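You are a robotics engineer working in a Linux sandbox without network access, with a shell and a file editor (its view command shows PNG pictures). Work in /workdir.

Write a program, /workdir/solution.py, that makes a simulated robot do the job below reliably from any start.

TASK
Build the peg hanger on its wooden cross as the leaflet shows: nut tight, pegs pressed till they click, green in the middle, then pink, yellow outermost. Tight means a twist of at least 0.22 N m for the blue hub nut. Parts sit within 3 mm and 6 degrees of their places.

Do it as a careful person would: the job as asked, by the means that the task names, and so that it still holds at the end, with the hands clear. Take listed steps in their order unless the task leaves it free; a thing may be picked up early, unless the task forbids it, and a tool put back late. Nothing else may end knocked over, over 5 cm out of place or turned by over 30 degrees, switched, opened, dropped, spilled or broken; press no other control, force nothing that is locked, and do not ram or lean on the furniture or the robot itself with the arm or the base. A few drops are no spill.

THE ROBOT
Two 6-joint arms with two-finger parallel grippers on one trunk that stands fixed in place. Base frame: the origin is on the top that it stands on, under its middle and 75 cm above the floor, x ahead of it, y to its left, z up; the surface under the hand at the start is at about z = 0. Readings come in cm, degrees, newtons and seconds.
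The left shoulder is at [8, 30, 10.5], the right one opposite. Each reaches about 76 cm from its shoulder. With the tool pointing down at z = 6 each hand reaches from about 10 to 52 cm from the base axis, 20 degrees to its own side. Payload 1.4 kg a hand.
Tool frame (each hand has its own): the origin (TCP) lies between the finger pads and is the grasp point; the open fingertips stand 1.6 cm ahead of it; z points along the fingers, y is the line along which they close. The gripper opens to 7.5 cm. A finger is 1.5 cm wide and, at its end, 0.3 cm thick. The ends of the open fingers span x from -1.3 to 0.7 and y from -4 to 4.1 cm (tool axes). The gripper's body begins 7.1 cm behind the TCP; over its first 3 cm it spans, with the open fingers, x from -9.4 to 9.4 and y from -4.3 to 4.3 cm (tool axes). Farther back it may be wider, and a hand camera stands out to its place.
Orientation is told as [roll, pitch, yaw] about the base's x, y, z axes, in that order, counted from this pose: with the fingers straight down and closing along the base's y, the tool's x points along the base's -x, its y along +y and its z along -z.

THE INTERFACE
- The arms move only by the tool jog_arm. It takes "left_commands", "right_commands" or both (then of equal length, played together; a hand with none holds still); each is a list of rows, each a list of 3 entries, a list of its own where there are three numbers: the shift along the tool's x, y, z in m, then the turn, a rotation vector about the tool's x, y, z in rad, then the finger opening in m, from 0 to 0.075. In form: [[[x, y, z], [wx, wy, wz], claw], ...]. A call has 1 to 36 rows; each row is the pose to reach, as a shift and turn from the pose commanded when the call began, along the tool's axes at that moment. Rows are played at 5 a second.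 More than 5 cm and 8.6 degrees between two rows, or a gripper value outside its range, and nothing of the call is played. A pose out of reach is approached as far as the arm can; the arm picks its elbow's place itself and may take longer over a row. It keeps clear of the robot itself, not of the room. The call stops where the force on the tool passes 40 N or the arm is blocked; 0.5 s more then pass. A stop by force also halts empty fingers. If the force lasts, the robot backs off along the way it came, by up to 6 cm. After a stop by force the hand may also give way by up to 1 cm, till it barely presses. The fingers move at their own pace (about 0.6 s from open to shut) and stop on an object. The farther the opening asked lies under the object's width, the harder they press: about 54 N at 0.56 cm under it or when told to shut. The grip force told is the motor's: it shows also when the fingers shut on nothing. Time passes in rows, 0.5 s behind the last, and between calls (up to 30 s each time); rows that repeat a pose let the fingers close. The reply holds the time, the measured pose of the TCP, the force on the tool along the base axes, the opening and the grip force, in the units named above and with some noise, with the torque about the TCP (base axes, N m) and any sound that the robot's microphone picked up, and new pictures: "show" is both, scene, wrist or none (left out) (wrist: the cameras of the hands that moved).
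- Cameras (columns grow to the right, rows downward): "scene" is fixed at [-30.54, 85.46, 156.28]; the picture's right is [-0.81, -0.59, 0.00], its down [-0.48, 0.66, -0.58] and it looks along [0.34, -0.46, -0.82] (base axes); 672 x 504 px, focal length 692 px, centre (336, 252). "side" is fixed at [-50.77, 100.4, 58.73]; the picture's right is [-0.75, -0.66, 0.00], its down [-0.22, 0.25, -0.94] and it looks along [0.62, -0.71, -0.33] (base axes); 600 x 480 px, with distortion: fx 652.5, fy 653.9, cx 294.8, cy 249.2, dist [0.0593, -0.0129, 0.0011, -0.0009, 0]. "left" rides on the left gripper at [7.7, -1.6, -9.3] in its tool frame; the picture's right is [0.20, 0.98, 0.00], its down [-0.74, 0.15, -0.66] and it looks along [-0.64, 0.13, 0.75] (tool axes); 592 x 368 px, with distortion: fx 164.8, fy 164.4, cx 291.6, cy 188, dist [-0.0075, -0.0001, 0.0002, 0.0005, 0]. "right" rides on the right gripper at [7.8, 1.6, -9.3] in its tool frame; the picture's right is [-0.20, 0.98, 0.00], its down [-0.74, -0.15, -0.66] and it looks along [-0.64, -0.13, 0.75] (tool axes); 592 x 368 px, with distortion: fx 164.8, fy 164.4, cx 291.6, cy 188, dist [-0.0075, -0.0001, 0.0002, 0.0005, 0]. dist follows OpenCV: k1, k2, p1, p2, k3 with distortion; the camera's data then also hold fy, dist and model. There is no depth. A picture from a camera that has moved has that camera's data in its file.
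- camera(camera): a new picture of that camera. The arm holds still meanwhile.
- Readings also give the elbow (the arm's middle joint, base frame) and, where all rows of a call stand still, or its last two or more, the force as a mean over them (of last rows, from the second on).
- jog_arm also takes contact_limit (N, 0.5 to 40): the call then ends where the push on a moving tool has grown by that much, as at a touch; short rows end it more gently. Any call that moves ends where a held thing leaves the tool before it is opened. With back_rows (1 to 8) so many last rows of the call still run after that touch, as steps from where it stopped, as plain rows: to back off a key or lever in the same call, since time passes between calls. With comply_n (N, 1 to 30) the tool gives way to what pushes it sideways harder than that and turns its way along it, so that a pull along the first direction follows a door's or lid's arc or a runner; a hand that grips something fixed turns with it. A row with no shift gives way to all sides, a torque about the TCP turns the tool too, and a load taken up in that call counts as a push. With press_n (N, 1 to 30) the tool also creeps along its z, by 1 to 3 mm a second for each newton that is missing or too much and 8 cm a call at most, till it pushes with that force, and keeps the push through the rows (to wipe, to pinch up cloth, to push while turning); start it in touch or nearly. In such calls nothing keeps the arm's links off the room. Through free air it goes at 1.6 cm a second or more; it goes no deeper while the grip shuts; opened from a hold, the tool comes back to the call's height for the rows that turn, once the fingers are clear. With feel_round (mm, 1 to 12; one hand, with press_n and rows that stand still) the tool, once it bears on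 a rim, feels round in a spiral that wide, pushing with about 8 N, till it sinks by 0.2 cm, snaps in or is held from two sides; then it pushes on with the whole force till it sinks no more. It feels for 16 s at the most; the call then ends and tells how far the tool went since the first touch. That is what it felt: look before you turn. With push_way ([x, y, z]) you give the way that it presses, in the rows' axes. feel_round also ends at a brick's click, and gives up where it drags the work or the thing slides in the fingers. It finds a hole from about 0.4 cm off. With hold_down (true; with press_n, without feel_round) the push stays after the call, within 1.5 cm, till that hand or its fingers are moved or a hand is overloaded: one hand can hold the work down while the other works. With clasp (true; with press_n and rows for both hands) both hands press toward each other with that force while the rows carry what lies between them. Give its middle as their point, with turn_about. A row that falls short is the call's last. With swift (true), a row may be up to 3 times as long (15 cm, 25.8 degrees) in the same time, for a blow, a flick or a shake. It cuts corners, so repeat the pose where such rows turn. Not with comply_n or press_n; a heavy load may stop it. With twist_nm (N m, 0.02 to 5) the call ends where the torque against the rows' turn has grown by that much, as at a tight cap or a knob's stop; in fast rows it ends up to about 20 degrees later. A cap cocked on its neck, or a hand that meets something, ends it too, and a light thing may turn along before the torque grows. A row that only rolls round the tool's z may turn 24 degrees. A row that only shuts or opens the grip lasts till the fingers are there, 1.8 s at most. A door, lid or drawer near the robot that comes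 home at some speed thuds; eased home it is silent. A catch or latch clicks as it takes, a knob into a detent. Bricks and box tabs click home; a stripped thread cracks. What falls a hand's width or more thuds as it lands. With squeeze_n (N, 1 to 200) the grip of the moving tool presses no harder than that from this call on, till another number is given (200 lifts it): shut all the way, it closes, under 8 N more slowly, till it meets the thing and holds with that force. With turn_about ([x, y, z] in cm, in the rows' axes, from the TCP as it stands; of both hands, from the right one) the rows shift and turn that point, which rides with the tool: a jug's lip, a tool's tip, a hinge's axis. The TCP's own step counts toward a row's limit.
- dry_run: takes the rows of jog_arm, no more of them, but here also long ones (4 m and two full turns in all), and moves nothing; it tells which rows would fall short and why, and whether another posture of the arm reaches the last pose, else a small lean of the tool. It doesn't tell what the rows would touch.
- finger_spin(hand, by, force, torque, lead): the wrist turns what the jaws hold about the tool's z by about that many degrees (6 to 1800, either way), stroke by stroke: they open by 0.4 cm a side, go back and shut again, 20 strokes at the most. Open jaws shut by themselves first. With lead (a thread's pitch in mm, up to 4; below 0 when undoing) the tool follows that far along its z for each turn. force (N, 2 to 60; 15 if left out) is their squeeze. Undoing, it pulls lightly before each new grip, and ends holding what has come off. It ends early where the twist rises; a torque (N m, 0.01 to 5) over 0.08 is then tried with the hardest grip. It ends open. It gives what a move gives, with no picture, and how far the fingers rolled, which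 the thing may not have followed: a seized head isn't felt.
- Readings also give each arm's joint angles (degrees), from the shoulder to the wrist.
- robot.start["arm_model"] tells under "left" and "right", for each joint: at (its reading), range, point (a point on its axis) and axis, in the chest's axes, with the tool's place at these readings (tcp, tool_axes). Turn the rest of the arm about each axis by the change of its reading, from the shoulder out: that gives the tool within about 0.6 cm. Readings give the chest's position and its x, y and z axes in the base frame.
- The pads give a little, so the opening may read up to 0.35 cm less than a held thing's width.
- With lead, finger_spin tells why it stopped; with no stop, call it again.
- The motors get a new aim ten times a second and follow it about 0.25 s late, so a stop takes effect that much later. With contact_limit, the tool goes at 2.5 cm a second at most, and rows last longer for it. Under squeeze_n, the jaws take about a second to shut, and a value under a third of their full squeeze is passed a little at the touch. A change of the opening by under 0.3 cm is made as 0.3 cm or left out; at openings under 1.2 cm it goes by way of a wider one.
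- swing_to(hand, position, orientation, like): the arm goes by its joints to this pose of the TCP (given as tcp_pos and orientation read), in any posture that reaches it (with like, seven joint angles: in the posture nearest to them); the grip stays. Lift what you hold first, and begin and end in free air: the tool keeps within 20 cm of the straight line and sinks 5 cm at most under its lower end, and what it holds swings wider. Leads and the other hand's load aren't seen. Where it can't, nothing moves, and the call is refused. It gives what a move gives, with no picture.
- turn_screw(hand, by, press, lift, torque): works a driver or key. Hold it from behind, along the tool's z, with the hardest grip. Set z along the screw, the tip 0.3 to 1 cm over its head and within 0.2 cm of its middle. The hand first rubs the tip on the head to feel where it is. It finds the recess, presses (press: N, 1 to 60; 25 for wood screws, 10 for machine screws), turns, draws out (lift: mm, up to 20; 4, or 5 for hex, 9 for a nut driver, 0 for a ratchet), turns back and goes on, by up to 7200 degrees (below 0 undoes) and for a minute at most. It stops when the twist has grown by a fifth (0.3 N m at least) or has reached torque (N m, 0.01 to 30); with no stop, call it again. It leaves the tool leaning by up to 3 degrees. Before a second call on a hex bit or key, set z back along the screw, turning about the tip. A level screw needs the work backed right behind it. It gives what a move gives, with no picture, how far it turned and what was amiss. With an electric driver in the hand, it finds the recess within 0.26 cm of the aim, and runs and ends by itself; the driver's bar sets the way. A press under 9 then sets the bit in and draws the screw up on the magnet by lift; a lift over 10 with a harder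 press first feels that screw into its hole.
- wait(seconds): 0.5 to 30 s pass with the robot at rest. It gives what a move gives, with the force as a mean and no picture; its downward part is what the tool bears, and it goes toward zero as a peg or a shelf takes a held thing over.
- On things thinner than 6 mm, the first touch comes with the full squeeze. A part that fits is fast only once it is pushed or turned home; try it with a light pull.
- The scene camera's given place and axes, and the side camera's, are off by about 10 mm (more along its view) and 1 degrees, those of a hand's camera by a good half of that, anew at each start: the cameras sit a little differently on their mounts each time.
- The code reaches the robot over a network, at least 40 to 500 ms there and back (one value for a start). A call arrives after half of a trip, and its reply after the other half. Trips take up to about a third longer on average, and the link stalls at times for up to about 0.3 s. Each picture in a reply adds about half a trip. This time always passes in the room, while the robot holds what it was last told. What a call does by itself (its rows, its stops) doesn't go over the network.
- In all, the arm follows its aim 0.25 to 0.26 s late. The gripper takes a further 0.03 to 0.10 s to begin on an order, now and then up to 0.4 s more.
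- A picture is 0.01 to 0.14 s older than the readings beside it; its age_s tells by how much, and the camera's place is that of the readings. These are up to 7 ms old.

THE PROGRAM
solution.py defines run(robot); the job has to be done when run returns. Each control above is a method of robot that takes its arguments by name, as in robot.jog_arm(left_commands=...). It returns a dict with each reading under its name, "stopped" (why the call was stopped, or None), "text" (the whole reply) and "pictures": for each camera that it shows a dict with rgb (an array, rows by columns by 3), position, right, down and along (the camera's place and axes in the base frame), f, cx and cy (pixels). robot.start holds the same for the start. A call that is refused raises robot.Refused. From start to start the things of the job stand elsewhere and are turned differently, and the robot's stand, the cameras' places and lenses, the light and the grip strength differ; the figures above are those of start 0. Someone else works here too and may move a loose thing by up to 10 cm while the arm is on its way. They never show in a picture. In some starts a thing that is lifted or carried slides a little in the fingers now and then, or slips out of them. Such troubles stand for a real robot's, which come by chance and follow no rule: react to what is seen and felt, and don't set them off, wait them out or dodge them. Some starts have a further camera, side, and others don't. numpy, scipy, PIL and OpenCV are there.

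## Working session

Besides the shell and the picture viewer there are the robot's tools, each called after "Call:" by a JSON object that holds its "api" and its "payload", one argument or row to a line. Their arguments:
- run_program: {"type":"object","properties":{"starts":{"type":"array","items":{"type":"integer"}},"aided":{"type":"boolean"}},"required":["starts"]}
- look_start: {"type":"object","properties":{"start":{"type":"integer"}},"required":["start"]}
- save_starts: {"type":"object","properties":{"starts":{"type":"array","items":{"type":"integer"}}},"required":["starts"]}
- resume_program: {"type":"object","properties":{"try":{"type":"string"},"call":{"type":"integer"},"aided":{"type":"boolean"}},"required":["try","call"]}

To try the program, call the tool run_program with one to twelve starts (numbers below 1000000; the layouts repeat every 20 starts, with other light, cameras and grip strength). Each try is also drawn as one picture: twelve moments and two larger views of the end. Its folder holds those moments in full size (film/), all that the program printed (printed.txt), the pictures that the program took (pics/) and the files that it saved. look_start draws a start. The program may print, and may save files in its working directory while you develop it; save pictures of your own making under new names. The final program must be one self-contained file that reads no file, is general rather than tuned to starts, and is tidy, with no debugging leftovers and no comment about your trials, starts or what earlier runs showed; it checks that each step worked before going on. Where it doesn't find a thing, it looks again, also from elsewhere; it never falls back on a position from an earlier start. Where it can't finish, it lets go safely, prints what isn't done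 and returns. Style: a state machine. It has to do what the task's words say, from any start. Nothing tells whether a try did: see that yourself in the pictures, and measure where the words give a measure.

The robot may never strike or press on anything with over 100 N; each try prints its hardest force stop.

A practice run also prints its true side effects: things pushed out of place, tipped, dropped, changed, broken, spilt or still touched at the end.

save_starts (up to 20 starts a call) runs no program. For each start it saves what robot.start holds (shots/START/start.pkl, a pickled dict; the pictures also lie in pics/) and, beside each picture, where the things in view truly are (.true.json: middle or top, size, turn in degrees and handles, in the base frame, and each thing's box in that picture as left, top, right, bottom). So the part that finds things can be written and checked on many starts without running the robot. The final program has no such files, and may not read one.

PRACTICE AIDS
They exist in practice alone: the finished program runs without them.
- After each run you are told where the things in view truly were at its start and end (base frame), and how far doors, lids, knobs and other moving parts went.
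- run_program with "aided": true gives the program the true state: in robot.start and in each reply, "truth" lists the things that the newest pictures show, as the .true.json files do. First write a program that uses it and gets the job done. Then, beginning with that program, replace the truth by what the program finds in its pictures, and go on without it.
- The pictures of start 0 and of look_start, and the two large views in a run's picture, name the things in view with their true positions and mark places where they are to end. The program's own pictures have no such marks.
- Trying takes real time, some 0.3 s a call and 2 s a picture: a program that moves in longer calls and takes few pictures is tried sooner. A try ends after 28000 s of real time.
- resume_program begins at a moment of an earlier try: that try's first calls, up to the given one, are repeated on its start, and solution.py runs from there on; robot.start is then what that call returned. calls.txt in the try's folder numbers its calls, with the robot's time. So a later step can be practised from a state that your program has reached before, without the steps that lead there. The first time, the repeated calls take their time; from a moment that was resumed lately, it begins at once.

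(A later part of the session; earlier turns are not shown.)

```bash
cd /workdir; ls src dev | head -120; wc -l src/*.py
```

```text
dev:
build.py
cal.pkl
cal.py
cal2.py
dv.py
e1.py
e2.py
e3.py
e4.py
e5.py
ed.py
f1.py
kin.py
lg.py
log.py
mock.py
par.py
par2.py
q.py
s1.py
st.pkl
t1.py
t10.py
t11.py
t12.py
t13.py
t14.py
t15.py
t16.py
t17.py
t18.py
t19.py
t2.py
t20.py
t21.py
t22.py
t23.py
t24.py
t25.py
t26.py
t27.py
t28.py
t29.py
t3.py
t30.py
t31.py
t32.py
t33.py
t34.py
t35.py
t36.py
t37.py
t38.py
t39.py
t4.py
t40.py
t41.py
t42.py
t43.py
t44.py
t45.py
t46.py
t47.py
t48.py
t49.py
t5.py
t50.py
t51.py
t52.py
t53.py
t6.py
t60.py
t61.py
t62.py
t63.py
t64.py
t65.py
t66.py
t67.py
t68.py
t69.py
t7.py
t70.py
t8.py
t9.py
x0.py
x1.py
x2.py
x3.py
x4.py
xlib.py

src:
00_head.py
10_geom.py
15_models.py
20_kin.py
25_kinds.py
30_vision.py
35_find.py
40_hand.py
45_cell.py
50_plan.py
60_build.py
    15 src/00_head.py
   193 src/10_geom.py
    75 src/15_models.py
   145 src/20_kin.py
   155 src/25_kinds.py
   215 src/30_vision.py
   195 src/35_find.py
   394 src/40_hand.py
   164 src/45_cell.py
   127 src/50_plan.py
   459 src/60_build.py
  2137 total
```

```bash
cd /workdir; cat src/00_head.py src/10_geom.py src/20_kin.py
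```

```text
"""Builds the peg hanger on its wooden cross.

Both hand cameras locate themselves by the board in every picture; the parts are found by
their colours and measured by their outlines. One hand works while the other one watches.
"""
import contextlib
import enum
import functools
import itertools
from dataclasses import dataclass

import cv2
import numpy as np
from scipy import ndimage, optimize
from scipy.spatial.transform import Rotation
# ---------------------------------------------------------------------------
# Poses (4 x 4 matrices, centimetres)
# ---------------------------------------------------------------------------
EX, EY, EZ = np.eye(3)
TOOL_DOWN = np.diag([-1.0, 1.0, -1.0])


def unit(v):
    return v / np.linalg.norm(v, axis=-1, keepdims=True)


def batches(rows, size):
    return (rows[k:k + size] for k in range(0, len(rows), size))


def rot(axis, degrees):
    return Rotation.from_rotvec(unit(np.asarray(axis, float)) * np.radians(degrees)).as_matrix()


def pose(position=(0, 0, 0), turn=None):
    out = np.eye(4)
    out[:3, 3] = position
    if turn is not None:
        out[:3, :3] = turn
    return out


def inverse(a):
    return pose(-a[:3, :3].T @ a[:3, 3], a[:3, :3].T)


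def apply(a, points):
    """Points as seen from the outer frame of one pose, or of each in a stack."""
    shift = a[:3, 3] if a.ndim == 2 else a[..., None, :3, 3]
    return np.asarray(points, float) @ a[..., :3, :3].swapaxes(-1, -2) + shift


def from_twist(x):
    return pose(x[:3], Rotation.from_rotvec(x[3:]).as_matrix())


def to_twist(a):
    return np.r_[a[:3, 3], Rotation.from_matrix(a[:3, :3]).as_rotvec()]


def turned(a, point, axis, degrees):
    """A pose turned about an axis through a point, both in the outer frame."""
    return pose(point, rot(axis, degrees)) @ pose(-np.asarray(point, float)) @ a


def shifted(a, shift):
    """One pose, or a stack of them, moved along the outer frame's axes."""
    return pose(shift) @ a


def gap(a, b):
    """Distance (cm) and angle (degrees) between two poses."""
    x = to_twist(inverse(a) @ b)
    return np.linalg.norm(x[:3]), np.degrees(np.linalg.norm(x[3:]))


def angle(u, v):
    return np.degrees(np.arccos(np.clip(unit(u) @ unit(v), -1, 1)))


def heading(v):
    return np.degrees(np.arctan2(v[1], v[0]))


def wrap(degrees):
    return (degrees + 180) % 360 - 180


def spread(cm, degrees):
    """Information matrix of a pose that is known this well along and about its own axes."""
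    return np.diag(1 / np.r_[np.ones(3) * cm, np.ones(3) * np.radians(degrees)] ** 2)


# ---------------------------------------------------------------------------
# Shapes: unions of convex solids
# ---------------------------------------------------------------------------
TABLE, MAT, WOOD, BLUE, WHITE, PINK, YELLOW, GREEN, DARK, OTHER = range(10)


def loft(lower, upper, colour, traced=True):
    """Convex solid between two polygons; only traced solids lend their outline to a fit."""
    return np.asarray(lower, float), np.asarray(upper, float), colour, traced


def prism(outline, z0, z1, colour, traced=True):
    outline = np.asarray(outline, float)
    one = np.ones((len(outline), 1))
    return loft(np.hstack([outline, z0 * one]), np.hstack([outline, z1 * one]), colour, traced)


def box(x0, x1, y0, y1, z0, z1, colour, traced=True):
    return prism([(x0, y0), (x1, y0), (x1, y1), (x0, y1)], z0, z1, colour, traced)


def arc(x, y, radius, start=0, sweep=360, n=12):
    a = np.radians(start + np.linspace(0, sweep, n, endpoint=sweep < 360))
    return np.c_[x + radius * np.cos(a), y + radius * np.sin(a)]


def rounded(x0, x1, y0, y1, r):
    return np.vstack([arc(x1 - r, y1 - r, r, 0, 90, 4), arc(x0 + r, y1 - r, r, 90, 90, 4),
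                      arc(x0 + r, y0 + r, r, 180, 90, 4), arc(x1 - r, y0 + r, r, 270, 90, 4)])


def cylinder(radius, z0, z1, colour, x=0, n=12, traced=True):
    return prism(arc(x, 0, radius, n=n), z0, z1, colour, traced)


def moved(solid, a):
    return (apply(a, solid[0]), apply(a, solid[1])) + solid[2:]


class Shape:
    """Convex solids as planes (for rays) and as points along their edges."""

    def __init__(self, solids, spacing=0.2):
        corners, normals, offsets, first, edges = [], [], [], [], []
        for index, (lower, upper, _, traced) in enumerate(solids):
            n, v, f = len(lower), len(corners), len(normals)
            middle = (lower.mean(0) + upper.mean(0)) / 2
            faces = np.concatenate([[lower[[0, n // 3, 2 * n // 3]], upper[[0, n // 3, 2 * n // 3]]],
                                    np.stack([lower, np.roll(lower, -1, 0), upper], 1)])
            outward = unit(np.cross(faces[:, 1] - faces[:, 0], faces[:, 2] - faces[:, 0]))
            outward *= np.sign((outward * (faces[:, 0] - middle)).sum(1))[:, None]
            normals += list(outward)
            offsets += list((outward * faces[:, 0]).sum(1))
            corners += list(lower) + list(upper)
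            first.append(f)
            for k in range(n if traced else 0):
                j, side = (k + 1) % n, f + 2 + k
                edges += [(v + k, v + j, f, side, index), (v + n + k, v + n + j, f + 1, side, index),
                          (v + j, v + n + j, side, f + 2 + j, index)]
        self.corners, self.normals, self.offsets = np.array(corners), np.array(normals), np.array(offsets)
        self.first = np.array(first)
        self.colours = np.array([s[2] for s in solids])
        self.middle = (self.corners.min(0) + self.corners.max(0)) / 2
        self.radius = np.linalg.norm(self.corners - self.middle, axis=1).max()
        edges = np.array(edges, int).reshape(-1, 5)
        span = self.corners[edges[:, 1]] - self.corners[edges[:, 0]]
        counts = np.maximum(1, np.round(np.linalg.norm(span, axis=1) / spacing)).astype(int)
        self.edges = np.repeat(edges, counts, axis=0)
        self.share = np.concatenate([(np.arange(c) + 0.5) / c for c in counts] or [np.zeros(0)])
        span = np.repeat(span, counts, axis=0)
        self.points = self.corners[self.edges[:, 0]] + self.share[:, None] * span
        self.tangents = unit(span)

    def cast(self, origin, rays):
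        """Distance along each unit ray to the first solid (inf for a miss), and that solid."""
        distance, solid = np.full(len(rays), np.inf), np.zeros(len(rays), int)
        to_middle = self.middle - origin
        along = rays @ to_middle
        near = np.flatnonzero(to_middle @ to_middle - np.maximum(along, 0) ** 2 < self.radius ** 2)
        for some in batches(near, 3000):
            slope = (rays[some] @ self.normals.T).astype(np.float32)
            slope[slope == 0] = 1e-9
            t = (self.offsets - self.normals @ origin).astype(np.float32) / slope
            enter = np.maximum.reduceat(np.where(slope < 0, t, -np.inf), self.first, axis=1)
            leave = np.minimum.reduceat(np.where(slope > 0, t, np.inf), self.first, axis=1)
            enter[(enter >= leave) | (enter <= 0)] = np.inf
            distance[some], solid[some] = enter.min(1), enter.argmin(1)
        return distance, solid


def block(x0, x1, y0, y1, z0, z1, place=np.eye(4), corner=0):
    """A box to keep clear of: pose, half sizes and the radius of its upright corners."""
    middle = (x0 + x1) / 2, (y0 + y1) / 2, (z0 + z1) / 2
    return place @ pose(middle), (x1 - middle[0], y1 - middle[1], z1 - middle[2], corner)


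def drum(radius, z0, z1, x=0):
    return block(x - radius, x + radius, -radius, radius, z0, z1, corner=radius)


class Obstacles:
    def __init__(self, blocks):
        back = np.array([inverse(place) for place, _ in blocks], np.float32)
        sizes = np.array([size for _, size in blocks], np.float32).T
        self.axes, self.shifts = back[:, :3, :3].transpose(1, 2, 0), back[:, :3, 3].T[:, None]
        self.corners = sizes[3]
        self.cores = (sizes[:3] - np.outer((1, 1, 0), self.corners)).astype(np.float32)[:, None]

    def distance(self, points):
        """Distance of each point from the nearest block; 0 inside one."""
        flat, out = points.reshape(-1, 3).astype(np.float32), []
        for some in batches(flat, 1000):
            x, y, z = np.maximum(np.abs(some @ self.axes + self.shifts) - self.cores, 0)
            out.append((np.maximum(np.sqrt(x * x + y * y) - self.corners, 0) ** 2 + z * z).min(1))
        return np.sqrt(np.concatenate(out)).reshape(points.shape[:-1])
# ---------------------------------------------------------------------------
# Kinematics of one arm, in the frame of its shoulder's swing axis
# ---------------------------------------------------------------------------
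SHOULDER_OFFSET, UPPER_ARM, FOREARM, FOREARM_OFFSET = 2.0, 26.4, 24.5, 6.0
WRIST, HAND, CRANK = 7.39, 16.64, 4.41
JOINT_AXES = np.array([EZ, EY, EY, EY, -EX, EZ])
JOINT_SKEWS = [np.pad(np.cross(np.eye(3), axis), (0, 1)) for axis in JOINT_AXES]
JOINT_OFFSETS = np.array([(0, 0, 0), (SHOULDER_OFFSET, 0, 0), (0, 0, UPPER_ARM),
                          (-FOREARM_OFFSET, 0, FOREARM), (0, 0, WRIST), (0, 0, 0)])
JOINT_LOW = np.array([-140, -80, 29, -86, -80, -115])
JOINT_HIGH = np.array([140, 110, 160, 87, 80, 115])
JOINT_STIFFNESS = np.array([80, 80, 80, 10, 10, 10])  # N m per radian
FOOT = Obstacles([block(-20, 4.2, -11, 11, -20, -4.3)])


def joints_for(tools):
    """Joint angles (degrees) of one tool pose or of a stack of them; NaN where out of reach."""
    x, z = tools[..., :3, 0], tools[..., :3, 2]
    wrist = tools[..., :3, 3] - HAND * z - CRANK * x
    swing = np.arctan2(wrist[..., 1], wrist[..., 0])
    out = np.stack([np.cos(swing), np.sin(swing), 0 * swing], -1)
    pitch = np.arctan2((z * out).sum(-1), z[..., 2]) % (2 * np.pi)
    r = np.hypot(wrist[..., 0], wrist[..., 1]) - SHOULDER_OFFSET - WRIST * np.sin(pitch)
    h = wrist[..., 2] - WRIST * np.cos(pitch)
    fore = np.hypot(FOREARM, FOREARM_OFFSET)
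    cosine = (r * r + h * h - UPPER_ARM ** 2 - fore ** 2) / (2 * UPPER_ARM * fore)
    bend = np.where(np.abs(cosine) < 1, np.arccos(np.clip(cosine, -1, 1)), np.nan)
    shoulder = np.arctan2(r, h) - np.arctan2(fore * np.sin(bend), UPPER_ARM + fore * np.cos(bend))
    elbow = bend + np.arctan2(FOREARM_OFFSET, FOREARM)
    sideways = np.arcsin(np.clip((z * np.cross(EZ, out)).sum(-1), -1, 1))
    zero = np.cos(pitch)[..., None] * out - np.sin(pitch)[..., None] * EZ
    roll = np.arctan2((x * np.cross(z, zero)).sum(-1), (x * zero).sum(-1))
    return np.degrees(np.stack([swing, shoulder, elbow, pitch - shoulder - elbow, sideways, roll], -1))


def leeway(joints):
    """Degrees that the tightest joint has left; negative where a pose is out of reach.

    A wrist that comes over the shoulder's swing axis counts as one more limit.
    """
    upper, fore, wrist = np.moveaxis(np.radians(joints[..., 1:4]).cumsum(-1), -1, 0)
    out = (SHOULDER_OFFSET + UPPER_ARM * np.sin(upper) + FOREARM * np.sin(fore) - FOREARM_OFFSET * np.cos(fore)
           + WRIST * np.sin(wrist))
    left = np.minimum(joints - JOINT_LOW, JOINT_HIGH - joints).min(-1)
    return np.nan_to_num(np.minimum(left, 2 * (out - 5)), nan=-99)


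def chain(joints):
    """Frames of the six joints and of the tool, for one set of angles or for a stack."""
    frame, frames = np.eye(4), []
    for k in range(6):
        a, skew = np.radians(joints[..., k, None, None]), JOINT_SKEWS[k]
        frame = frame @ (pose(JOINT_OFFSETS[k]) + np.sin(a) * skew + (1 - np.cos(a)) * (skew @ skew))
        frames.append(frame)
    return frames + [frame @ pose((CRANK, 0, HAND))]


def through(stops):
    """Joint angles in small steps from each of these stops to the next."""
    counts = 2 + (np.abs(np.diff(stops, axis=0) * (1, 1, 1, 0.6, 0.6, 0.3)).max(1) / 1.5).astype(int)
    return np.vstack([stops[0]] + [np.linspace(a, b, n)[1:] for a, b, n in zip(stops, stops[1:], counts)])


def from_itself(joints, points):
    """Distance of points in the tool's frame from the arm's own foot, shoulder and upper arm."""
    _, shoulder, *_, tool = chain(joints)
    points = apply(tool, points)
    off, way = points - shoulder[:, None, :3, 3], shoulder[:, None, :3, 2]
    aside = off - way * (off * way).sum(2, keepdims=True).clip(0, UPPER_ARM)
    return np.min([FOOT.distance(points), np.linalg.norm(off, axis=2) - 5.0, np.linalg.norm(aside, axis=2) - 3.6], 0)


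def flex(joints, point):
    """Degrees by which the joints have to be told farther, per newton, to push straight down.

    `point`, in the tool's frame, is where the push acts.
    """
    frames = chain(joints)
    at = frames[6][..., :3, :3] @ point + frames[6][..., :3, 3]
    levers = [(np.cross(EZ, at - f[..., :3, 3]) * (f[..., :3, :3] @ axis)).sum(-1) for f, axis in zip(frames, JOINT_AXES)]
    return np.degrees(np.stack(levers, -1) / 100 / JOINT_STIFFNESS)


def gravity_torques(joints):
    """About what each joint bears of the arm's own weight (N m)."""
    frames = chain(joints)
    at = np.stack([f[..., :3, 3] for f in frames], -2)
    weights = [(1, 0.12, (at[..., 1, :] + at[..., 2, :]) / 2), (2, 0.10, (at[..., 2, :] + at[..., 3, :]) / 2),
               (3, 0.085, at[..., 4, :]), (5, 0.07, at[..., 5, :] + 7 * frames[5][..., :3, 2])]
    return np.stack([sum(w * (np.cross(EZ, p - at[..., k, :]) * (frames[k][..., :3, :3] @ JOINT_AXES[k])).sum(-1)
                         for link, w, p in weights if link >= k) for k in range(6)], -1)


class Calibration:
    """Kalman filter for where the tool truly is, in the board's frame, at given joint readings.

    Its state: six joint offsets, six joint compliances, and small poses of base and tool.
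    """
    DOUBT = np.r_[[1.5, 1.5, 1.5, 2.0, 2.5, 2.0], [0.0, 0.2, 0.3, 1.0, 3.0, 0.0],
                  [3.0, 3.0, 0.2], np.radians([0.7, 0.9, 3.0]), [0.15] * 3, np.radians([0.4] * 3)]
    PLAY = np.r_[[0.07] * 3, np.radians([0.15, 0.15, 0.25])]

    def __init__(self, base, joints):
        """The readings are taken to be right within millimetres in position, but not in angle."""
        self.origin = base
        self.state, self.doubt = np.zeros(24), np.diag(self.DOUBT ** 2)
        slope = self._slope(joints)[:3]
        slope[:, 12:18] = 0
        gain = self.doubt @ slope.T @ np.linalg.inv(slope @ self.doubt @ slope.T + np.eye(3) * 0.5 ** 2)
        self.doubt = self.doubt - gain @ slope @ self.doubt

    def base(self, state=None):
        return self.origin @ from_twist((self.state if state is None else state)[12:18])

    def frames(self, joints, state=None):
        x = self.state if state is None else state
        frames = [self.base(x) @ f for f in chain(joints + x[:6] + x[6:12] * gravity_torques(joints))]
        return frames[:6] + [frames[6] @ from_twist(x[18:])]

    def tool(self, joints, state=None):
        return self.frames(joints, state)[6]

    def joints(self, tools):
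        """The joint readings at which the tool has these true poses."""
        joints = free = joints_for(inverse(self.base()) @ tools @ inverse(from_twist(self.state[18:]))) - self.state[:6]
        for _ in range(2):
            joints = free - self.state[6:12] * gravity_torques(np.nan_to_num(joints))
        return joints

    def _slope(self, joints):
        back = inverse(self.tool(joints))
        return np.array([to_twist(back @ self.tool(joints, self.state + d)) for d in np.eye(24) * 1e-4]).T * 1e4

    def info(self, joints):
        """How well the tool's pose is known at these readings, about its own axes."""
        slope = self._slope(joints)
        return np.linalg.inv(slope @ self.doubt @ slope.T + np.diag(self.PLAY ** 2))

    def learn(self, joints, seen, info):
        """Take in a fit of the tool's pose that had this filter's own forecast as its prior."""
        forecast = self.info(joints)
        gain = self.doubt @ self._slope(joints).T @ forecast
        self.state = self.state + gain @ to_twist(inverse(self.tool(joints)) @ seen)
        self.doubt = (self.doubt - gain @ (np.linalg.inv(forecast) - np.linalg.inv(info)) @ gain.T
                      + np.diag((0.004 * self.DOUBT) ** 2))
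```

```bash
cd /workdir; cat src/50_plan.py
```

```text
# ---------------------------------------------------------------------------
# Choosing grasps
# ---------------------------------------------------------------------------
DETOUR = 14


@dataclass
class Plan:
    """A way to move a part: onto its seat or, without a seat, to a better place on the mat."""
    cost: float
    hand: Hand
    part: Part
    seat: Seat
    grasp: np.ndarray  # the tool's pose in the part's frame
    width: float
    opening: float
    end: np.ndarray    # the part's pose when it is let go


def ways(cell, hand, part, seat, ends, end_costs, margin=2.2):
    """Yields the plans by which this hand can bring a part to one of these poses, easiest first."""
    if hand.part is part:
        costs, grasps, widths = np.zeros(1), inverse(hand.grip)[None], np.array([hand.reading('width')])
    else:
        costs, grasps, widths, proper = part.kind.grasps
        costs = np.where(proper | (seat is None), costs + hand.effort(part.place @ grasps), np.inf)
    pairs = np.argwhere((ends[:, 2, :3] @ grasps[:, :3, 2].T < -0.47) & np.isfinite(costs))
    end, grasp = np.random.default_rng(0).permutation(pairs)[:20000].T
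    costs = costs[grasp] + end_costs[end] + hand.effort(ends[end] @ grasps[grasp], part.kind.force if seat else 0)
    order = np.argsort(costs)[:np.isfinite(costs).sum()]
    around, beside, taking = cell.obstacles(), cell.obstacles(part), {}
    for some in itertools.islice(batches(order, 30), 200):
        plans = []
        for width in np.unique(widths[grasp[some]]):
            same = some[widths[grasp[some]] == width]
            new = [g for g in set(grasp[same]) if g not in taking]
            if new:
                taking.update(zip(new, hand.spare(part.place @ grasps[new], around, width + margin)
                                  if hand.part is not part else [np.inf]))
            same = [k for k in same if taking[grasp[k]] > 0]
            for k, spare in zip(same, hand.spare(ends[end[same]] @ grasps[grasp[same]], beside, width + 0.8) if same else ()):
                if spare > 0:
                    cost = costs[k] + 4 * max(0, 1 - min(spare, taking[grasp[k]])) ** 2
                    plans.append(Plan(cost, hand, part, seat, grasps[grasp[k]], width, min(width + margin, OPEN), ends[end[k]]))
        yield from sorted(plans, key=lambda plan: plan.cost)


def cheapest(plans):
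    return min(filter(None, plans), key=lambda plan: plan.cost, default=None)


def direct(cell, hands, part, seat, margin=2.2):
    """The easiest plan that brings a part straight to a seat; None if there is none."""
    ends = seat.place() @ np.array([pose(turn=rot(EZ, yaw)) for yaw in part.kind.yaws])
    return cheapest(plan for hand in hands for plan in itertools.islice(
        ways(cell, hand, part, seat, ends, np.zeros(len(ends)), margin), 20))


def resting_places(cell, part):
    """Yields upright poses for a part, on the mat or across the rails, and what it has to keep away from there."""
    centred = pose(-part.kind.middle * (1, 1, 0))
    spots = itertools.product((-10, -7, -3.5, 3.5, 8), range(-30, 31, 3), range(0, 360, 30))
    yield ([pose((x, y, MAT_TOP), rot(EZ, yaw)) @ centred for x, y, yaw in spots],
           cell.obstacles(part, RAIL_BLOCKS))
    if part.kind is ARM_KIND:
        spots = itertools.product((3, 4), range(19, 32), (0, 12, 168, 180, 192, 348))
        yield [pose((x, y, RAIL_TOP), rot(EZ, yaw)) @ centred for x, y, yaw in spots], cell.obstacles(part, [])


def lay_downs(cell, hands, part, seat, topples, margin):
    """Plans, easiest first, that let a part go in one of these (cost, turn) leanings.

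    Each comes with the pose in which the part would then lie upright.
    """
    kind, middle, plans = part.kind, part.kind.middle, []
    leans = np.array([pose(middle, turn) @ pose(-middle) for _, turn in topples])
    leans[:, 2, 3] = -(leans[:, 2, :3] @ kind.shape.corners.T).min(1)
    _, grasps, _, proper = kind.grasps
    server = min(cell.hands, key=lambda hand: hand.effort(seat.place() @ grasps[proper], kind.force).min())
    for places, obstacles in resting_places(cell, part):
        ends = np.array(places)[:, None] @ leans
        points = apply(ends, kind.core[::2])
        room = obstacles.distance(points).min(2)
        free = (room > 2) & (np.abs(points[..., :2]) < (12, 34.5)).all((2, 3))
        out = ends[..., :2, 3] - server.calibration.base()[:2, 3]
        costs = ([cost for cost, _ in topples] + np.abs(np.linalg.norm(out, axis=2) - 32).clip(6) / 4
                 + 10 / room.clip(2) + 3 * (unit(out) * ends[..., :2, 2]).sum(2))
        for hand in hands:
            plans += [(plan, places[np.abs(ends - plan.end).sum((2, 3)).min(1).argmin()])
                      for plan in itertools.islice(ways(cell, hand, part, None, ends[free], costs[free], margin), 40)]
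    return sorted(plans, key=lambda pair: pair[0].cost)


def detour(cell, hands, part, seat, margin=2.2):
    """A plan that lays a part down upright, or more nearly so, best where it can then be taken to its seat."""
    topples = [(cost, turn) for cost, turn in part.kind.topples if turn[2, 2] > 0.5 or part.place[2, 2] < -0.5]
    plans = lay_downs(cell, hands, part, seat, topples, margin)
    for plan, upright in plans[::6]:
        if plan.end[2, 2] > 0.5 and direct(cell, cell.hands, Part(part.kind, upright), seat):
            return plan
    return cheapest(plan for plan, _ in plans)


def relay(cell, hands, part, seat, margin=2.2):
    """A plan that lays a fallen part down anew, its top toward the robot, so that a hand can raise it."""
    turn = rot(EZ, -heading(part.place[:3, 2])) @ part.place[:3, :3]
    return cheapest(plan for plan, _ in lay_downs(cell, hands, part, seat, [(0, turn)], margin))


def next_plan(cell, seat):
    """The plan for a seat that leaves the fittest parts for the other open seats of its kind."""
    parts = cell.loose(seat.kind)
    seats = [seat] + [s for s in cell.seats if s.kind is seat.kind and s.part is None and s is not seat]
    plans = {(s, part): direct(cell, cell.hands, part, s) for s in seats[:len(parts)] for part in parts}

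    def total(order):
        costs = [plans[pair].cost if plans[pair] else DETOUR for pair in zip(seats, order)]
        return sum(costs) + costs[0] / 2

    parts = list(dict.fromkeys(order[0] for order in sorted(itertools.permutations(parts), key=total)))
    margins, fallen = (2.2, 1.2, 0.6), [part for part in parts if part.place[2, 2] < 0.5]
    for margin, part, way in [*itertools.product(margins, parts, (direct, detour)),
                              *itertools.product(margins, fallen, [relay])]:
        plan = way(cell, cell.hands, part, seat, margin)
        if plan:
            return plan
    raise Trouble(f'no {seat.kind.name} lies where a hand can take it')
```

```bash
cd /workdir; cat src/40_hand.py
```

```text
# ---------------------------------------------------------------------------
# One arm with its gripper and camera
# ---------------------------------------------------------------------------
OPEN, SHUT = 7.5, 0.0
LINK_BALLS, LINK_RADIUS = 12, 4.8
ARMS_APART, LINK_BERTH = 2.5, 1.0  # room between the arms, and what the robot wants on top of that around a link
IN_THE_OPEN = 1.3  # room all round from which a hand may move freely


class Trouble(Exception):
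    """A step went wrong; the state machine decides how to go on."""


class NoWay(Trouble):
    """A hand can't get to a pose; it is still in free air."""


class Hand:
    def __init__(self, cell, side):
        self.cell, self.side = cell, side
        start = cell.readings
        chest = pose(start['chest position'], np.array(start['chest axes']).T)
        self.shoulder = chest @ pose((*start['arm_model'][side]['point'][0][:2], 0))
        self.home = np.array([40.0 if side == 'left' else -40.0, -10, 85, 80, 0, 0])
        self.lens = Picture(start['pictures'][side])
        self.mount = inverse(self.read()) @ self.lens.told
        self.mount_info, self.balance = spread(0.6, 0.6), np.zeros(3)
        self.calibration, self.bias, self.command = None, np.eye(4), self.read()
        self.opening, self.shot = OPEN, start['pictures'][side]
        self.part, self.grip = None, None
        self.shunned = []  # tool poses at which something has gone wrong

    # --- where it is -------------------------------------------------------
    def reading(self, name):
        return self.cell.readings[f'{self.side}_{name}']

    def read(self):
        turn = Rotation.from_euler('xyz', self.reading('orientation'), degrees=True).as_matrix()
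        return pose(self.reading('tcp_pos'), turn @ TOOL_DOWN)

    def joints(self):
        """Its joint readings. The tool's pose tells them more finely, but for a wrist over the shoulder."""
        sign = -1 if self.side == 'left' else 1
        told = (np.delete(self.reading('joint angles'), 2) - (0, 0, 0, 0, 90, 0)) * (sign, 1, 1, 1, -sign, sign)
        fine = joints_for(inverse(self.shoulder) @ self.read())
        return fine if np.abs(fine - told).max() < 3 else told

    def tool(self):
        return self.calibration.tool(self.joints()) @ self.bias

    def joints_at(self, tools):
        return self.calibration.joints(tools @ inverse(self.bias))

    def held(self):
        return self.tool() @ self.grip

    def holds(self, width):
        """Whether its fingers are shut on something about this wide."""
        return self.opening == SHUT and -0.4 < self.reading('width') - width < 0.3

    def gripper(self):
        return gripper_shape(round(self.reading('width'), 2))

    def bodies(self):
        """Gripper and links as they show in pictures."""
        return [(self.gripper(), self.tool())] + list(zip(LINKS, self.calibration.frames(self.joints())))

    def load(self, tool):
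        return [(self.part.kind.shape, tool @ self.grip)] if self.part else []

    def cover(self, width, loaded):
        """Balls (x, y, z, radius in the tool's frame) that cover the hand, its camera and, if asked, its load."""
        lens, back = apply(self.mount, np.outer((-1.2, -3.2), EZ))
        bracket = [(*(back * (share, share, 1)), 1.3) for share in (0.25, 0.6)]
        balls = [gripper_balls(round(width, 1)), [(*lens, 1.7), (*back, 1.7)], bracket]
        if loaded and self.part:
            own = np.array(self.part.kind.balls, float)
            balls.append(np.c_[apply(self.grip, own[:, :3]), own[:, 3]])
        return np.vstack(balls)

    def balls(self, joints, width, loaded=False):
        """Centres (poses by balls by 3) and radii of the balls that cover hand and links."""
        frames, cover = self.calibration.frames(joints), self.cover(width, loaded)
        at = [frame[:, None, :3, 3] for frame in frames]
        links = [at[k] + (at[k + 1] - at[k]) * share for k in (1, 2, 3) for share in (0.1, 0.4, 0.7, 1)]
        centres = np.concatenate([apply(frames[6], cover[:, :3])] + links, 1)
        return centres, np.r_[cover[:, 3], np.full(LINK_BALLS, LINK_RADIUS)]

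    def free(self, joints, obstacles, width, loaded=False, rises=(0,)):
        """Free space (cm) around each ball at each of these joint readings, and the balls' radii."""
        centres, radii = self.balls(joints, width, loaded)
        free = np.min([obstacles.distance(centres + rise * EZ) for rise in rises], 0)
        free[:, :-LINK_BALLS] = np.minimum(free[:, :-LINK_BALLS], from_itself(joints, self.cover(width, loaded)[:, :3]))
        return free - radii, radii

    def apart(self, joints, width, other_joints=None):
        """Least room to spare toward the other arm, as it stands or at each of `other_joints`."""
        other = self.cell.other(self)
        centres, radii = self.balls(joints, width, True)
        theirs, sizes = other.balls(other.joints()[None] if other_joints is None else other_joints,
                                    other.reading('width'), True)
        mine, big = ((r > 1) | (np.arange(len(r)) % 6 == 0) for r in (radii, sizes))
        radii, sizes = (r + LINK_BERTH * (r == LINK_RADIUS) for r in (radii, sizes))
        both = radii[mine, None] + sizes[big] + self.cell.arms_apart
        return np.min([(np.linalg.norm(centres[:, mine, None] - there[big], axis=3) - both).min((1, 2))
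                       for there in theirs], 0)

    def clearance(self, joints, obstacles, width, other_joints=None):
        """Least free space at each of these joint readings, with its load and the other arm."""
        return np.minimum(self.free(joints, obstacles, width, True)[0].min(1), self.apart(joints, width, other_joints))

    def spare(self, tools, obstacles, width):
        """Least free space on the way down to each pose; finger tips may come nearer than the rest."""
        joints = self.joints_at(tools)
        free, radii = self.free(joints, obstacles, width, rises=(0, 1, 2.2, 3.5))
        free = (free * np.where(radii < 0.2, 6, np.where(radii < 1.2, 2, 1))).min(1)
        return np.minimum(free, self.apart(joints, width, self.cell.other(self).home[None]))

    def effort(self, tools, force=0):
        """Cost of working at each pose, lifting off it and pressing down there; inf where it can't."""
        lean = np.degrees(np.arccos(np.clip(-tools[..., 2, 2], -1, 1)))
        costs, upright = np.full(lean.shape, np.inf), lean < 62
        joints = self.joints_at(tools[upright])
        room = np.min([leeway(joints), 1.5 + leeway(self.joints_at(shifted(tools[upright], 1.6 * EZ))),
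                       2 + leeway(joints + force * flex(joints, 0.8 * EZ))], 0)
        stretch = (65 - joints[:, 2]).clip(0) / 25
        costs[upright] = np.where(room > 2, lean[upright] / 30 + 5 / np.maximum(room, 2) + stretch, np.inf)
        for tool in self.shunned:
            off = ((tools - tool) ** 2).sum(-2)
            costs += 3 * np.exp(-off[..., :3].sum(-1) / 0.3 - off[..., 3] / 4)
        return costs

    def raised(self, tool, rise):
        """The pose `rise` above a pose, leaning outward by as little as the arm's reach asks for."""
        tips = apply(tool, (0, 0, 1.2))
        axis = np.cross(tips - self.calibration.base()[:3, 3], EZ)
        tools = shifted(np.array([turned(tool, tips, axis, lean) for lean in range(0, 31, 2)]), rise * EZ)
        return tools[np.minimum(leeway(self.joints_at(tools)), 1).argmax()]

    def in_the_open(self, tool, rise):
        """The lowest pose, `rise` or more above a pose, in which the hand has room all round."""
        tools = np.array([self.raised(tool, rise + more) for more in range(8)])
        joints = self.joints_at(tools)
        free = self.free(np.nan_to_num(joints), self.cell.obstacles(), self.opening, True)[0].min(1)
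        return tools[np.where(leeway(joints) > -0.9, np.minimum(free, IN_THE_OPEN), -np.inf).argmax()]

    # --- seeing ------------------------------------------------------------
    def picture(self):
        """The newest picture of its camera, posed in the tool's frame."""
        if self.shot is None:
            self.jog([np.zeros(6)], [self])
        picture = Picture(self.shot, self.balance)
        picture.pose = self.mount
        return picture

    def find_mount(self):
        """Correct the camera's place on the hand by the outline of the fingers."""
        picture, fits = self.picture(), []
        for shift in ((0, 0, 0), (0.8, 0, 0), (-0.8, 0, 0), (0, 0.8, 0), (0, -0.8, 0)):
            fits.append(Fit([(picture, [])], [(self.gripper(), pose())], pose(), self.mount_info, self.mount,
                            (20, 12, 6, 3, 2), start=pose(shift)))
            if fits[-1].support > 0.85:
                break
        fit = max(fits, key=lambda f: f.support)
        if fit.support > 0.6:
            self.mount, self.mount_info = inverse(fit.place) @ self.mount, fit.info
        return fit.support > 0.6

    def look(self, lost=False):
        """Take a picture, locate the tool by the board in it, and pose it in the board's frame."""
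        picture, joints, other = self.picture(), self.joints(), self.cell.other(self)
        forecast, info = inverse(self.calibration.tool(joints)), self.calibration.info(joints)
        own = [(self.gripper(), pose())] + self.load(pose())
        group = self.cell.bodies() + other.bodies() + other.load(other.tool())
        fit, start = None, forecast
        for attempt in range(3 if lost else 2):
            if lost:
                start = colour_search(picture, own, forecast, info / 1.5, attempt)
            picture.rebalance(own + [(shape, start @ place) for shape, place in group])
            reaches = (16, 10, 6, 3, 2) if lost or attempt else (7, 3.5, 2)
            new = Fit([(picture, own)], group, forecast, info, pose(), reaches, start=start)
            fit = new if fit is None or new.hits > fit.hits else fit
            if fit.support > 0.7:
                break
        wanted = 0.7 if lost else 0.35 if fit.precision > 0.85 else 0.5
        picture.located = fit.support > wanted and fit.hits > (200 if lost else 35)
        if picture.located:
            self.calibration.learn(joints, inverse(fit.place), fit.info)
            self.bias = inverse(fit.place @ self.calibration.tool(joints))
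            self.balance = picture.balance
        picture.pose, picture.hands = self.tool() @ self.mount, self.bodies() + other.bodies()
        self.shot = None
        return picture

    # --- moving ------------------------------------------------------------
    def jog(self, twists, show=(), **options):
        """Play rows that count from the commanded pose; returns whether a twist ended them.

        The hands in `show` take a picture afterwards.
        """
        def rows(hand):
            return [[(x[:3] / 100).tolist(), x[3:].tolist(), hand.opening / 100] for x in np.array(twists) * (hand is self)]

        commands = {f'{hand.side}_commands': rows(hand) for hand in (self, *show)}
        reply = self.cell.call('jog_arm', show='wrist' if show else 'none', **commands, **options)
        self.command = self.command @ from_twist(twists[-1])
        if reply['stopped'] or 'out of reach' in reply['text']:
            self.command = self.read()
        if 'meet the other arm' in reply['text']:
            self.cell.arms_apart = min(self.cell.arms_apart + ARMS_APART, 4 * ARMS_APART)
            raise NoWay('the arms have come too near each other')
        stopped = reply['stopped']
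        if stopped and not ('twist_nm' in options and 'torque grew' in stopped):
            raise Trouble(stopped)
        return bool(stopped)

    def ease(self):
        """Take back what the command lies beyond something that holds the hand up; False if nothing does."""
        length, turn = gap(self.command, self.read())
        if length < 1.6 and turn < 5:
            return False
        count = 2 + int(max(length / 2, turn / 5))
        self.jog(np.outer(np.linspace(0, 1, count)[1:], to_twist(inverse(self.command) @ self.read())))
        return True

    def play(self, path, show=(), **options):
        """Run through these joint readings; returns whether a twist ended that."""
        if np.isnan(path).any():
            raise NoWay(f'a pose is out of the {self.side} hand\'s reach')
        targets = list(self.shoulder @ chain(np.vstack([path] + [path[-1]] * bool(show)))[-1])
        while targets:
            back = inverse(self.read())
            twists = [to_twist(back @ target) for target in targets[:36]]
            twists[1:] = itertools.takewhile(lambda x: np.linalg.norm(x[3:]) < 2.6, twists[1:])
            targets = targets[len(twists):]
            if self.jog(twists, () if targets else show, **options):
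                return True
        return False

    def glide(self, target, step=1.5, show=(), **options):
        """Move straight to a true pose of the tool, `step` cm a row."""
        now = self.tool()
        length, turn = gap(now, target)
        count, twist = int(max(length / step, turn / 5)) + 1, to_twist(inverse(now) @ target)
        tools = np.array([now @ from_twist(twist * k / count) for k in range(1, count + 1)])
        self.play(self.joints_at(tools), show, **options)

    def settle(self, target, tolerance):
        """Correct what the soft joints have left of a move; returns the shift that is still missing."""
        for _ in range(3):
            if gap(self.tool(), target)[0] > tolerance and gap(self.command, self.read())[0] < 1.2:
                self.glide(target)
        return target[:3, 3] - self.tool()[:3, 3]

    def fingers(self, opening, squeeze=200):
        self.opening = opening
        self.jog([np.zeros(6)], squeeze_n=squeeze)

    def push(self, point, forces, until=lambda: False):
        """Bear straight down at a point with each force in turn, then take the force off again."""
        joints = self.joints()
        give, borne = flex(joints, apply(inverse(self.tool()), point)), 0
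        for force in [*forces, 0]:
            if force and until():
                continue
            ramp = np.linspace(borne, force, 2 + int(abs(force - borne) / 4))
            tools = chain(joints + np.outer(np.r_[ramp, force], give))[-1]
            self.jog([to_twist(inverse(tools[0]) @ tool) for tool in tools[1:]])
            borne = force

    def exits(self, joints, obstacles, width):
        """The stops that lead up from these joint readings into the open, and ever higher ways on from there.

        They go straight up at first, then by the shoulder.
        """
        tool = self.calibration.tool(joints)
        stops = self.joints_at(np.array([self.raised(tool, rise) for rise in (2.5, 5, 7.5)]))
        stops = [joints] + list(stops[leeway(stops) > -0.9])
        lifts = [stops[-1] - lift * np.eye(6)[1] for lift in (8, 16, 27, 40)]
        stops += [stop for stop in lifts if leeway(stop) > min(leeway(stops[-1]), 0) - 0.9]
        first = np.minimum(self.free(np.array(stops), obstacles, width, True)[0].min(1), IN_THE_OPEN).argmax()
        return stops[:first + 1], [stops[first:k + 1] for k in range(first, len(stops))]

    def route(self, goal):
        """Joint readings, a row apart, that lead to `goal` clear of everything."""
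        obstacles, width, best = self.cell.obstacles(), max(self.opening, self.reading('width')), None
        (leave, ups), (arrive, downs) = (self.exits(end, obstacles, width) for end in (self.joints(), goal))
        ends = self.clearance(np.array([leave[-1], arrive[-1]]), obstacles, width)
        pairs = sorted(itertools.product(ups, downs), key=lambda pair: len(pair[0] + pair[1]))
        for via, (up, down) in itertools.product(([], [self.home]), pairs):
            path = through(up + via + down[::-1])
            steps = np.diff(self.balls(path, width, True)[0][:, :-LINK_BALLS], axis=0)
            way = np.r_[0, np.linalg.norm(steps, axis=2).max(1).cumsum()]
            wanted, least = (np.minimum(ends + slope * np.c_[way, way[-1] - way] - 0.2, most).min(1)
                             for slope, most in ((0.1, 2.5), (0.03, 1.3)))
            free = self.clearance(path, obstacles, width)
            margin = (free - wanted).min()
            if (free > least - 0.15).all() and (best is None or margin > best[0]):
                best = margin, up + via + down[::-1]
            if margin > -0.05:
                break
        if best is None:
            raise NoWay(f'the {self.side} hand finds no clear way')
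        path = through(leave[:-1] + best[1] + arrive[-2::-1])
        tools, speeds = chain(path)[-1], np.clip(1 + self.clearance(path[1:], obstacles, width), 1.2, 4.0)
        steps = np.array([gap(a, b) for a, b in zip(tools, tools[1:])])
        rows = np.r_[0, np.maximum(steps[:, 0] / speeds, steps[:, 1] / 7).cumsum()]
        at = np.linspace(0, rows[-1], int(rows[-1]) + 2)[1:]
        return np.array([np.interp(at, rows, column) for column in path.T]).T

    def go(self, goal, show=()):
        """Go to joint readings through free air, past the other arm as it stands."""
        self.bias = np.eye(4)
        if self.apart(goal[None], self.opening)[0] < 0:
            raise NoWay(f'the other arm is in the way of the {self.side} hand')
        self.play(np.vstack([self.route(goal), goal]), show)
        if self.ease():
            raise Trouble(f'the {self.side} arm has met something')
        if gap(self.tool(), self.calibration.tool(goal))[0] > 4:
            raise NoWay(f'the {self.side} hand has fallen short')

    def rest(self):
        """Draw back to its own side, above the table; the other hand goes first if it is in the way."""
        try:
            self.go(self.home)
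        except NoWay:
            other = self.cell.other(self)
            other.go(other.home)
            self.go(self.home)

    def travel(self, target, show=()):
        """Go to a true pose of the tool; the other hand makes way if it has to."""
        goal = self.calibration.joints(target)
        if leeway(goal) < -0.9:
            raise NoWay(f'a pose is out of the {self.side} hand\'s reach')
        try:
            self.go(goal, show)
        except NoWay:
            self.cell.other(self).rest()
            self.go(goal, show)

    # --- places to look from -----------------------------------------------
    def free_poses(self, tools, order, room, other_joints=None):
        """Those of the numbers in `order` whose poses it reaches with `room` cm to spare all round."""
        joints, obstacles, order = self.joints_at(tools), self.cell.obstacles(), np.array(order, int)
        for some in batches(order[leeway(joints[order]) > 4], 20):
            yield from some[self.clearance(joints[some], obstacles, self.opening, other_joints) > room]

    def view(self, spot, distance, roll=0, room=2.5):
        """Go to where the camera sees `spot` past the finger tips, and take a picture."""
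        out = unit((spot - self.calibration.base()[:3, 3]) * (1, 1, 0))
        choices = [(tilt / 10 + abs(turn - roll) / 20 + (d - distance) / 2,
                    pose(spot, rot(np.cross(out, EZ), tilt) @ rot(EZ, heading(out) - turn) @ TOOL_DOWN) @ pose((0, 0, -d)))
                   for tilt in range(0, 61, 6) for turn in range(-100, 101, 20) for d in distance + np.arange(0, 13, 3)]
        costs, tools = (np.array(column) for column in zip(*choices))
        for k in self.free_poses(tools, np.argsort(costs, kind='stable'), room):
            return self.travel(tools[k], [self])
        raise NoWay(f'the {self.side} hand finds no place to look from')

    def sharpness(self, tool, bodies):
        """Information about the first body's pose that its camera would give from a pose of the tool."""
        self.lens.pose = tool @ self.mount
        return self.lens.sharpness(bodies)

    def coverage(self, tools, spots):
        """How well (0 to 1) its camera sees each spot from each pose, and along which lines."""
        cameras = tools @ self.mount
        lines = spots - cameras[:, None, :3, 3]
        rays = unit(lines) @ cameras[:, :3, :3]
        shown = (np.abs(rays[..., :2]) < rays[..., 2:] * (1.55, 0.97)).all(-1)
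        shown[shown] = np.isinf(gripper_shape(OPEN).cast(self.mount[:3, 3], rays[shown] @ self.mount[:3, :3].T)[0])
        return shown * np.clip((55 - np.linalg.norm(lines, axis=2)) / 30, 0, 1), unit(lines)

    def overviews(self):
        """Tool poses that it reaches well above its half of the table."""
        tools = []
        for x, y, z in itertools.product((-16, -10, -4, 2, 8), range(8, 45, 6), (15, 20)):
            at = np.array([x, y if self.side == 'left' else -y, z + 4 * (y < 15)])
            out = (at - self.calibration.base()[:3, 3]) * (1, 1, 0)
            tools += [pose(at, rot(np.cross(out, EZ), lean) @ rot(EZ, heading(out) + roll) @ TOOL_DOWN)
                      for lean in (-12, 0, 15, 30) for roll in (-75, -35, 0, 35, 75)]
        return np.array(tools)[leeway(self.joints_at(np.array(tools))) > 5]

    def side_views(self):
        """Tool poses, about the origin, whose camera sees it from the side and beside the fingers."""
        tools = []
        for bearing, off, tilt in itertools.product(range(0, 360, 15), (45, -45), (0, 15, 30)):
            turn = rot(EZ, bearing + 180 + off) @ rot(EY, -tilt) @ TOOL_DOWN
            tools += [pose(distance * way - turn @ self.mount[:3, 3], turn)
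                      for way in (rot(EZ, bearing) @ rot(EY, -rise) @ EX for rise in (12, 22, 32, 42))
                      for distance in (20, 24, 28, 33, 40)]
        return np.array(tools)
```

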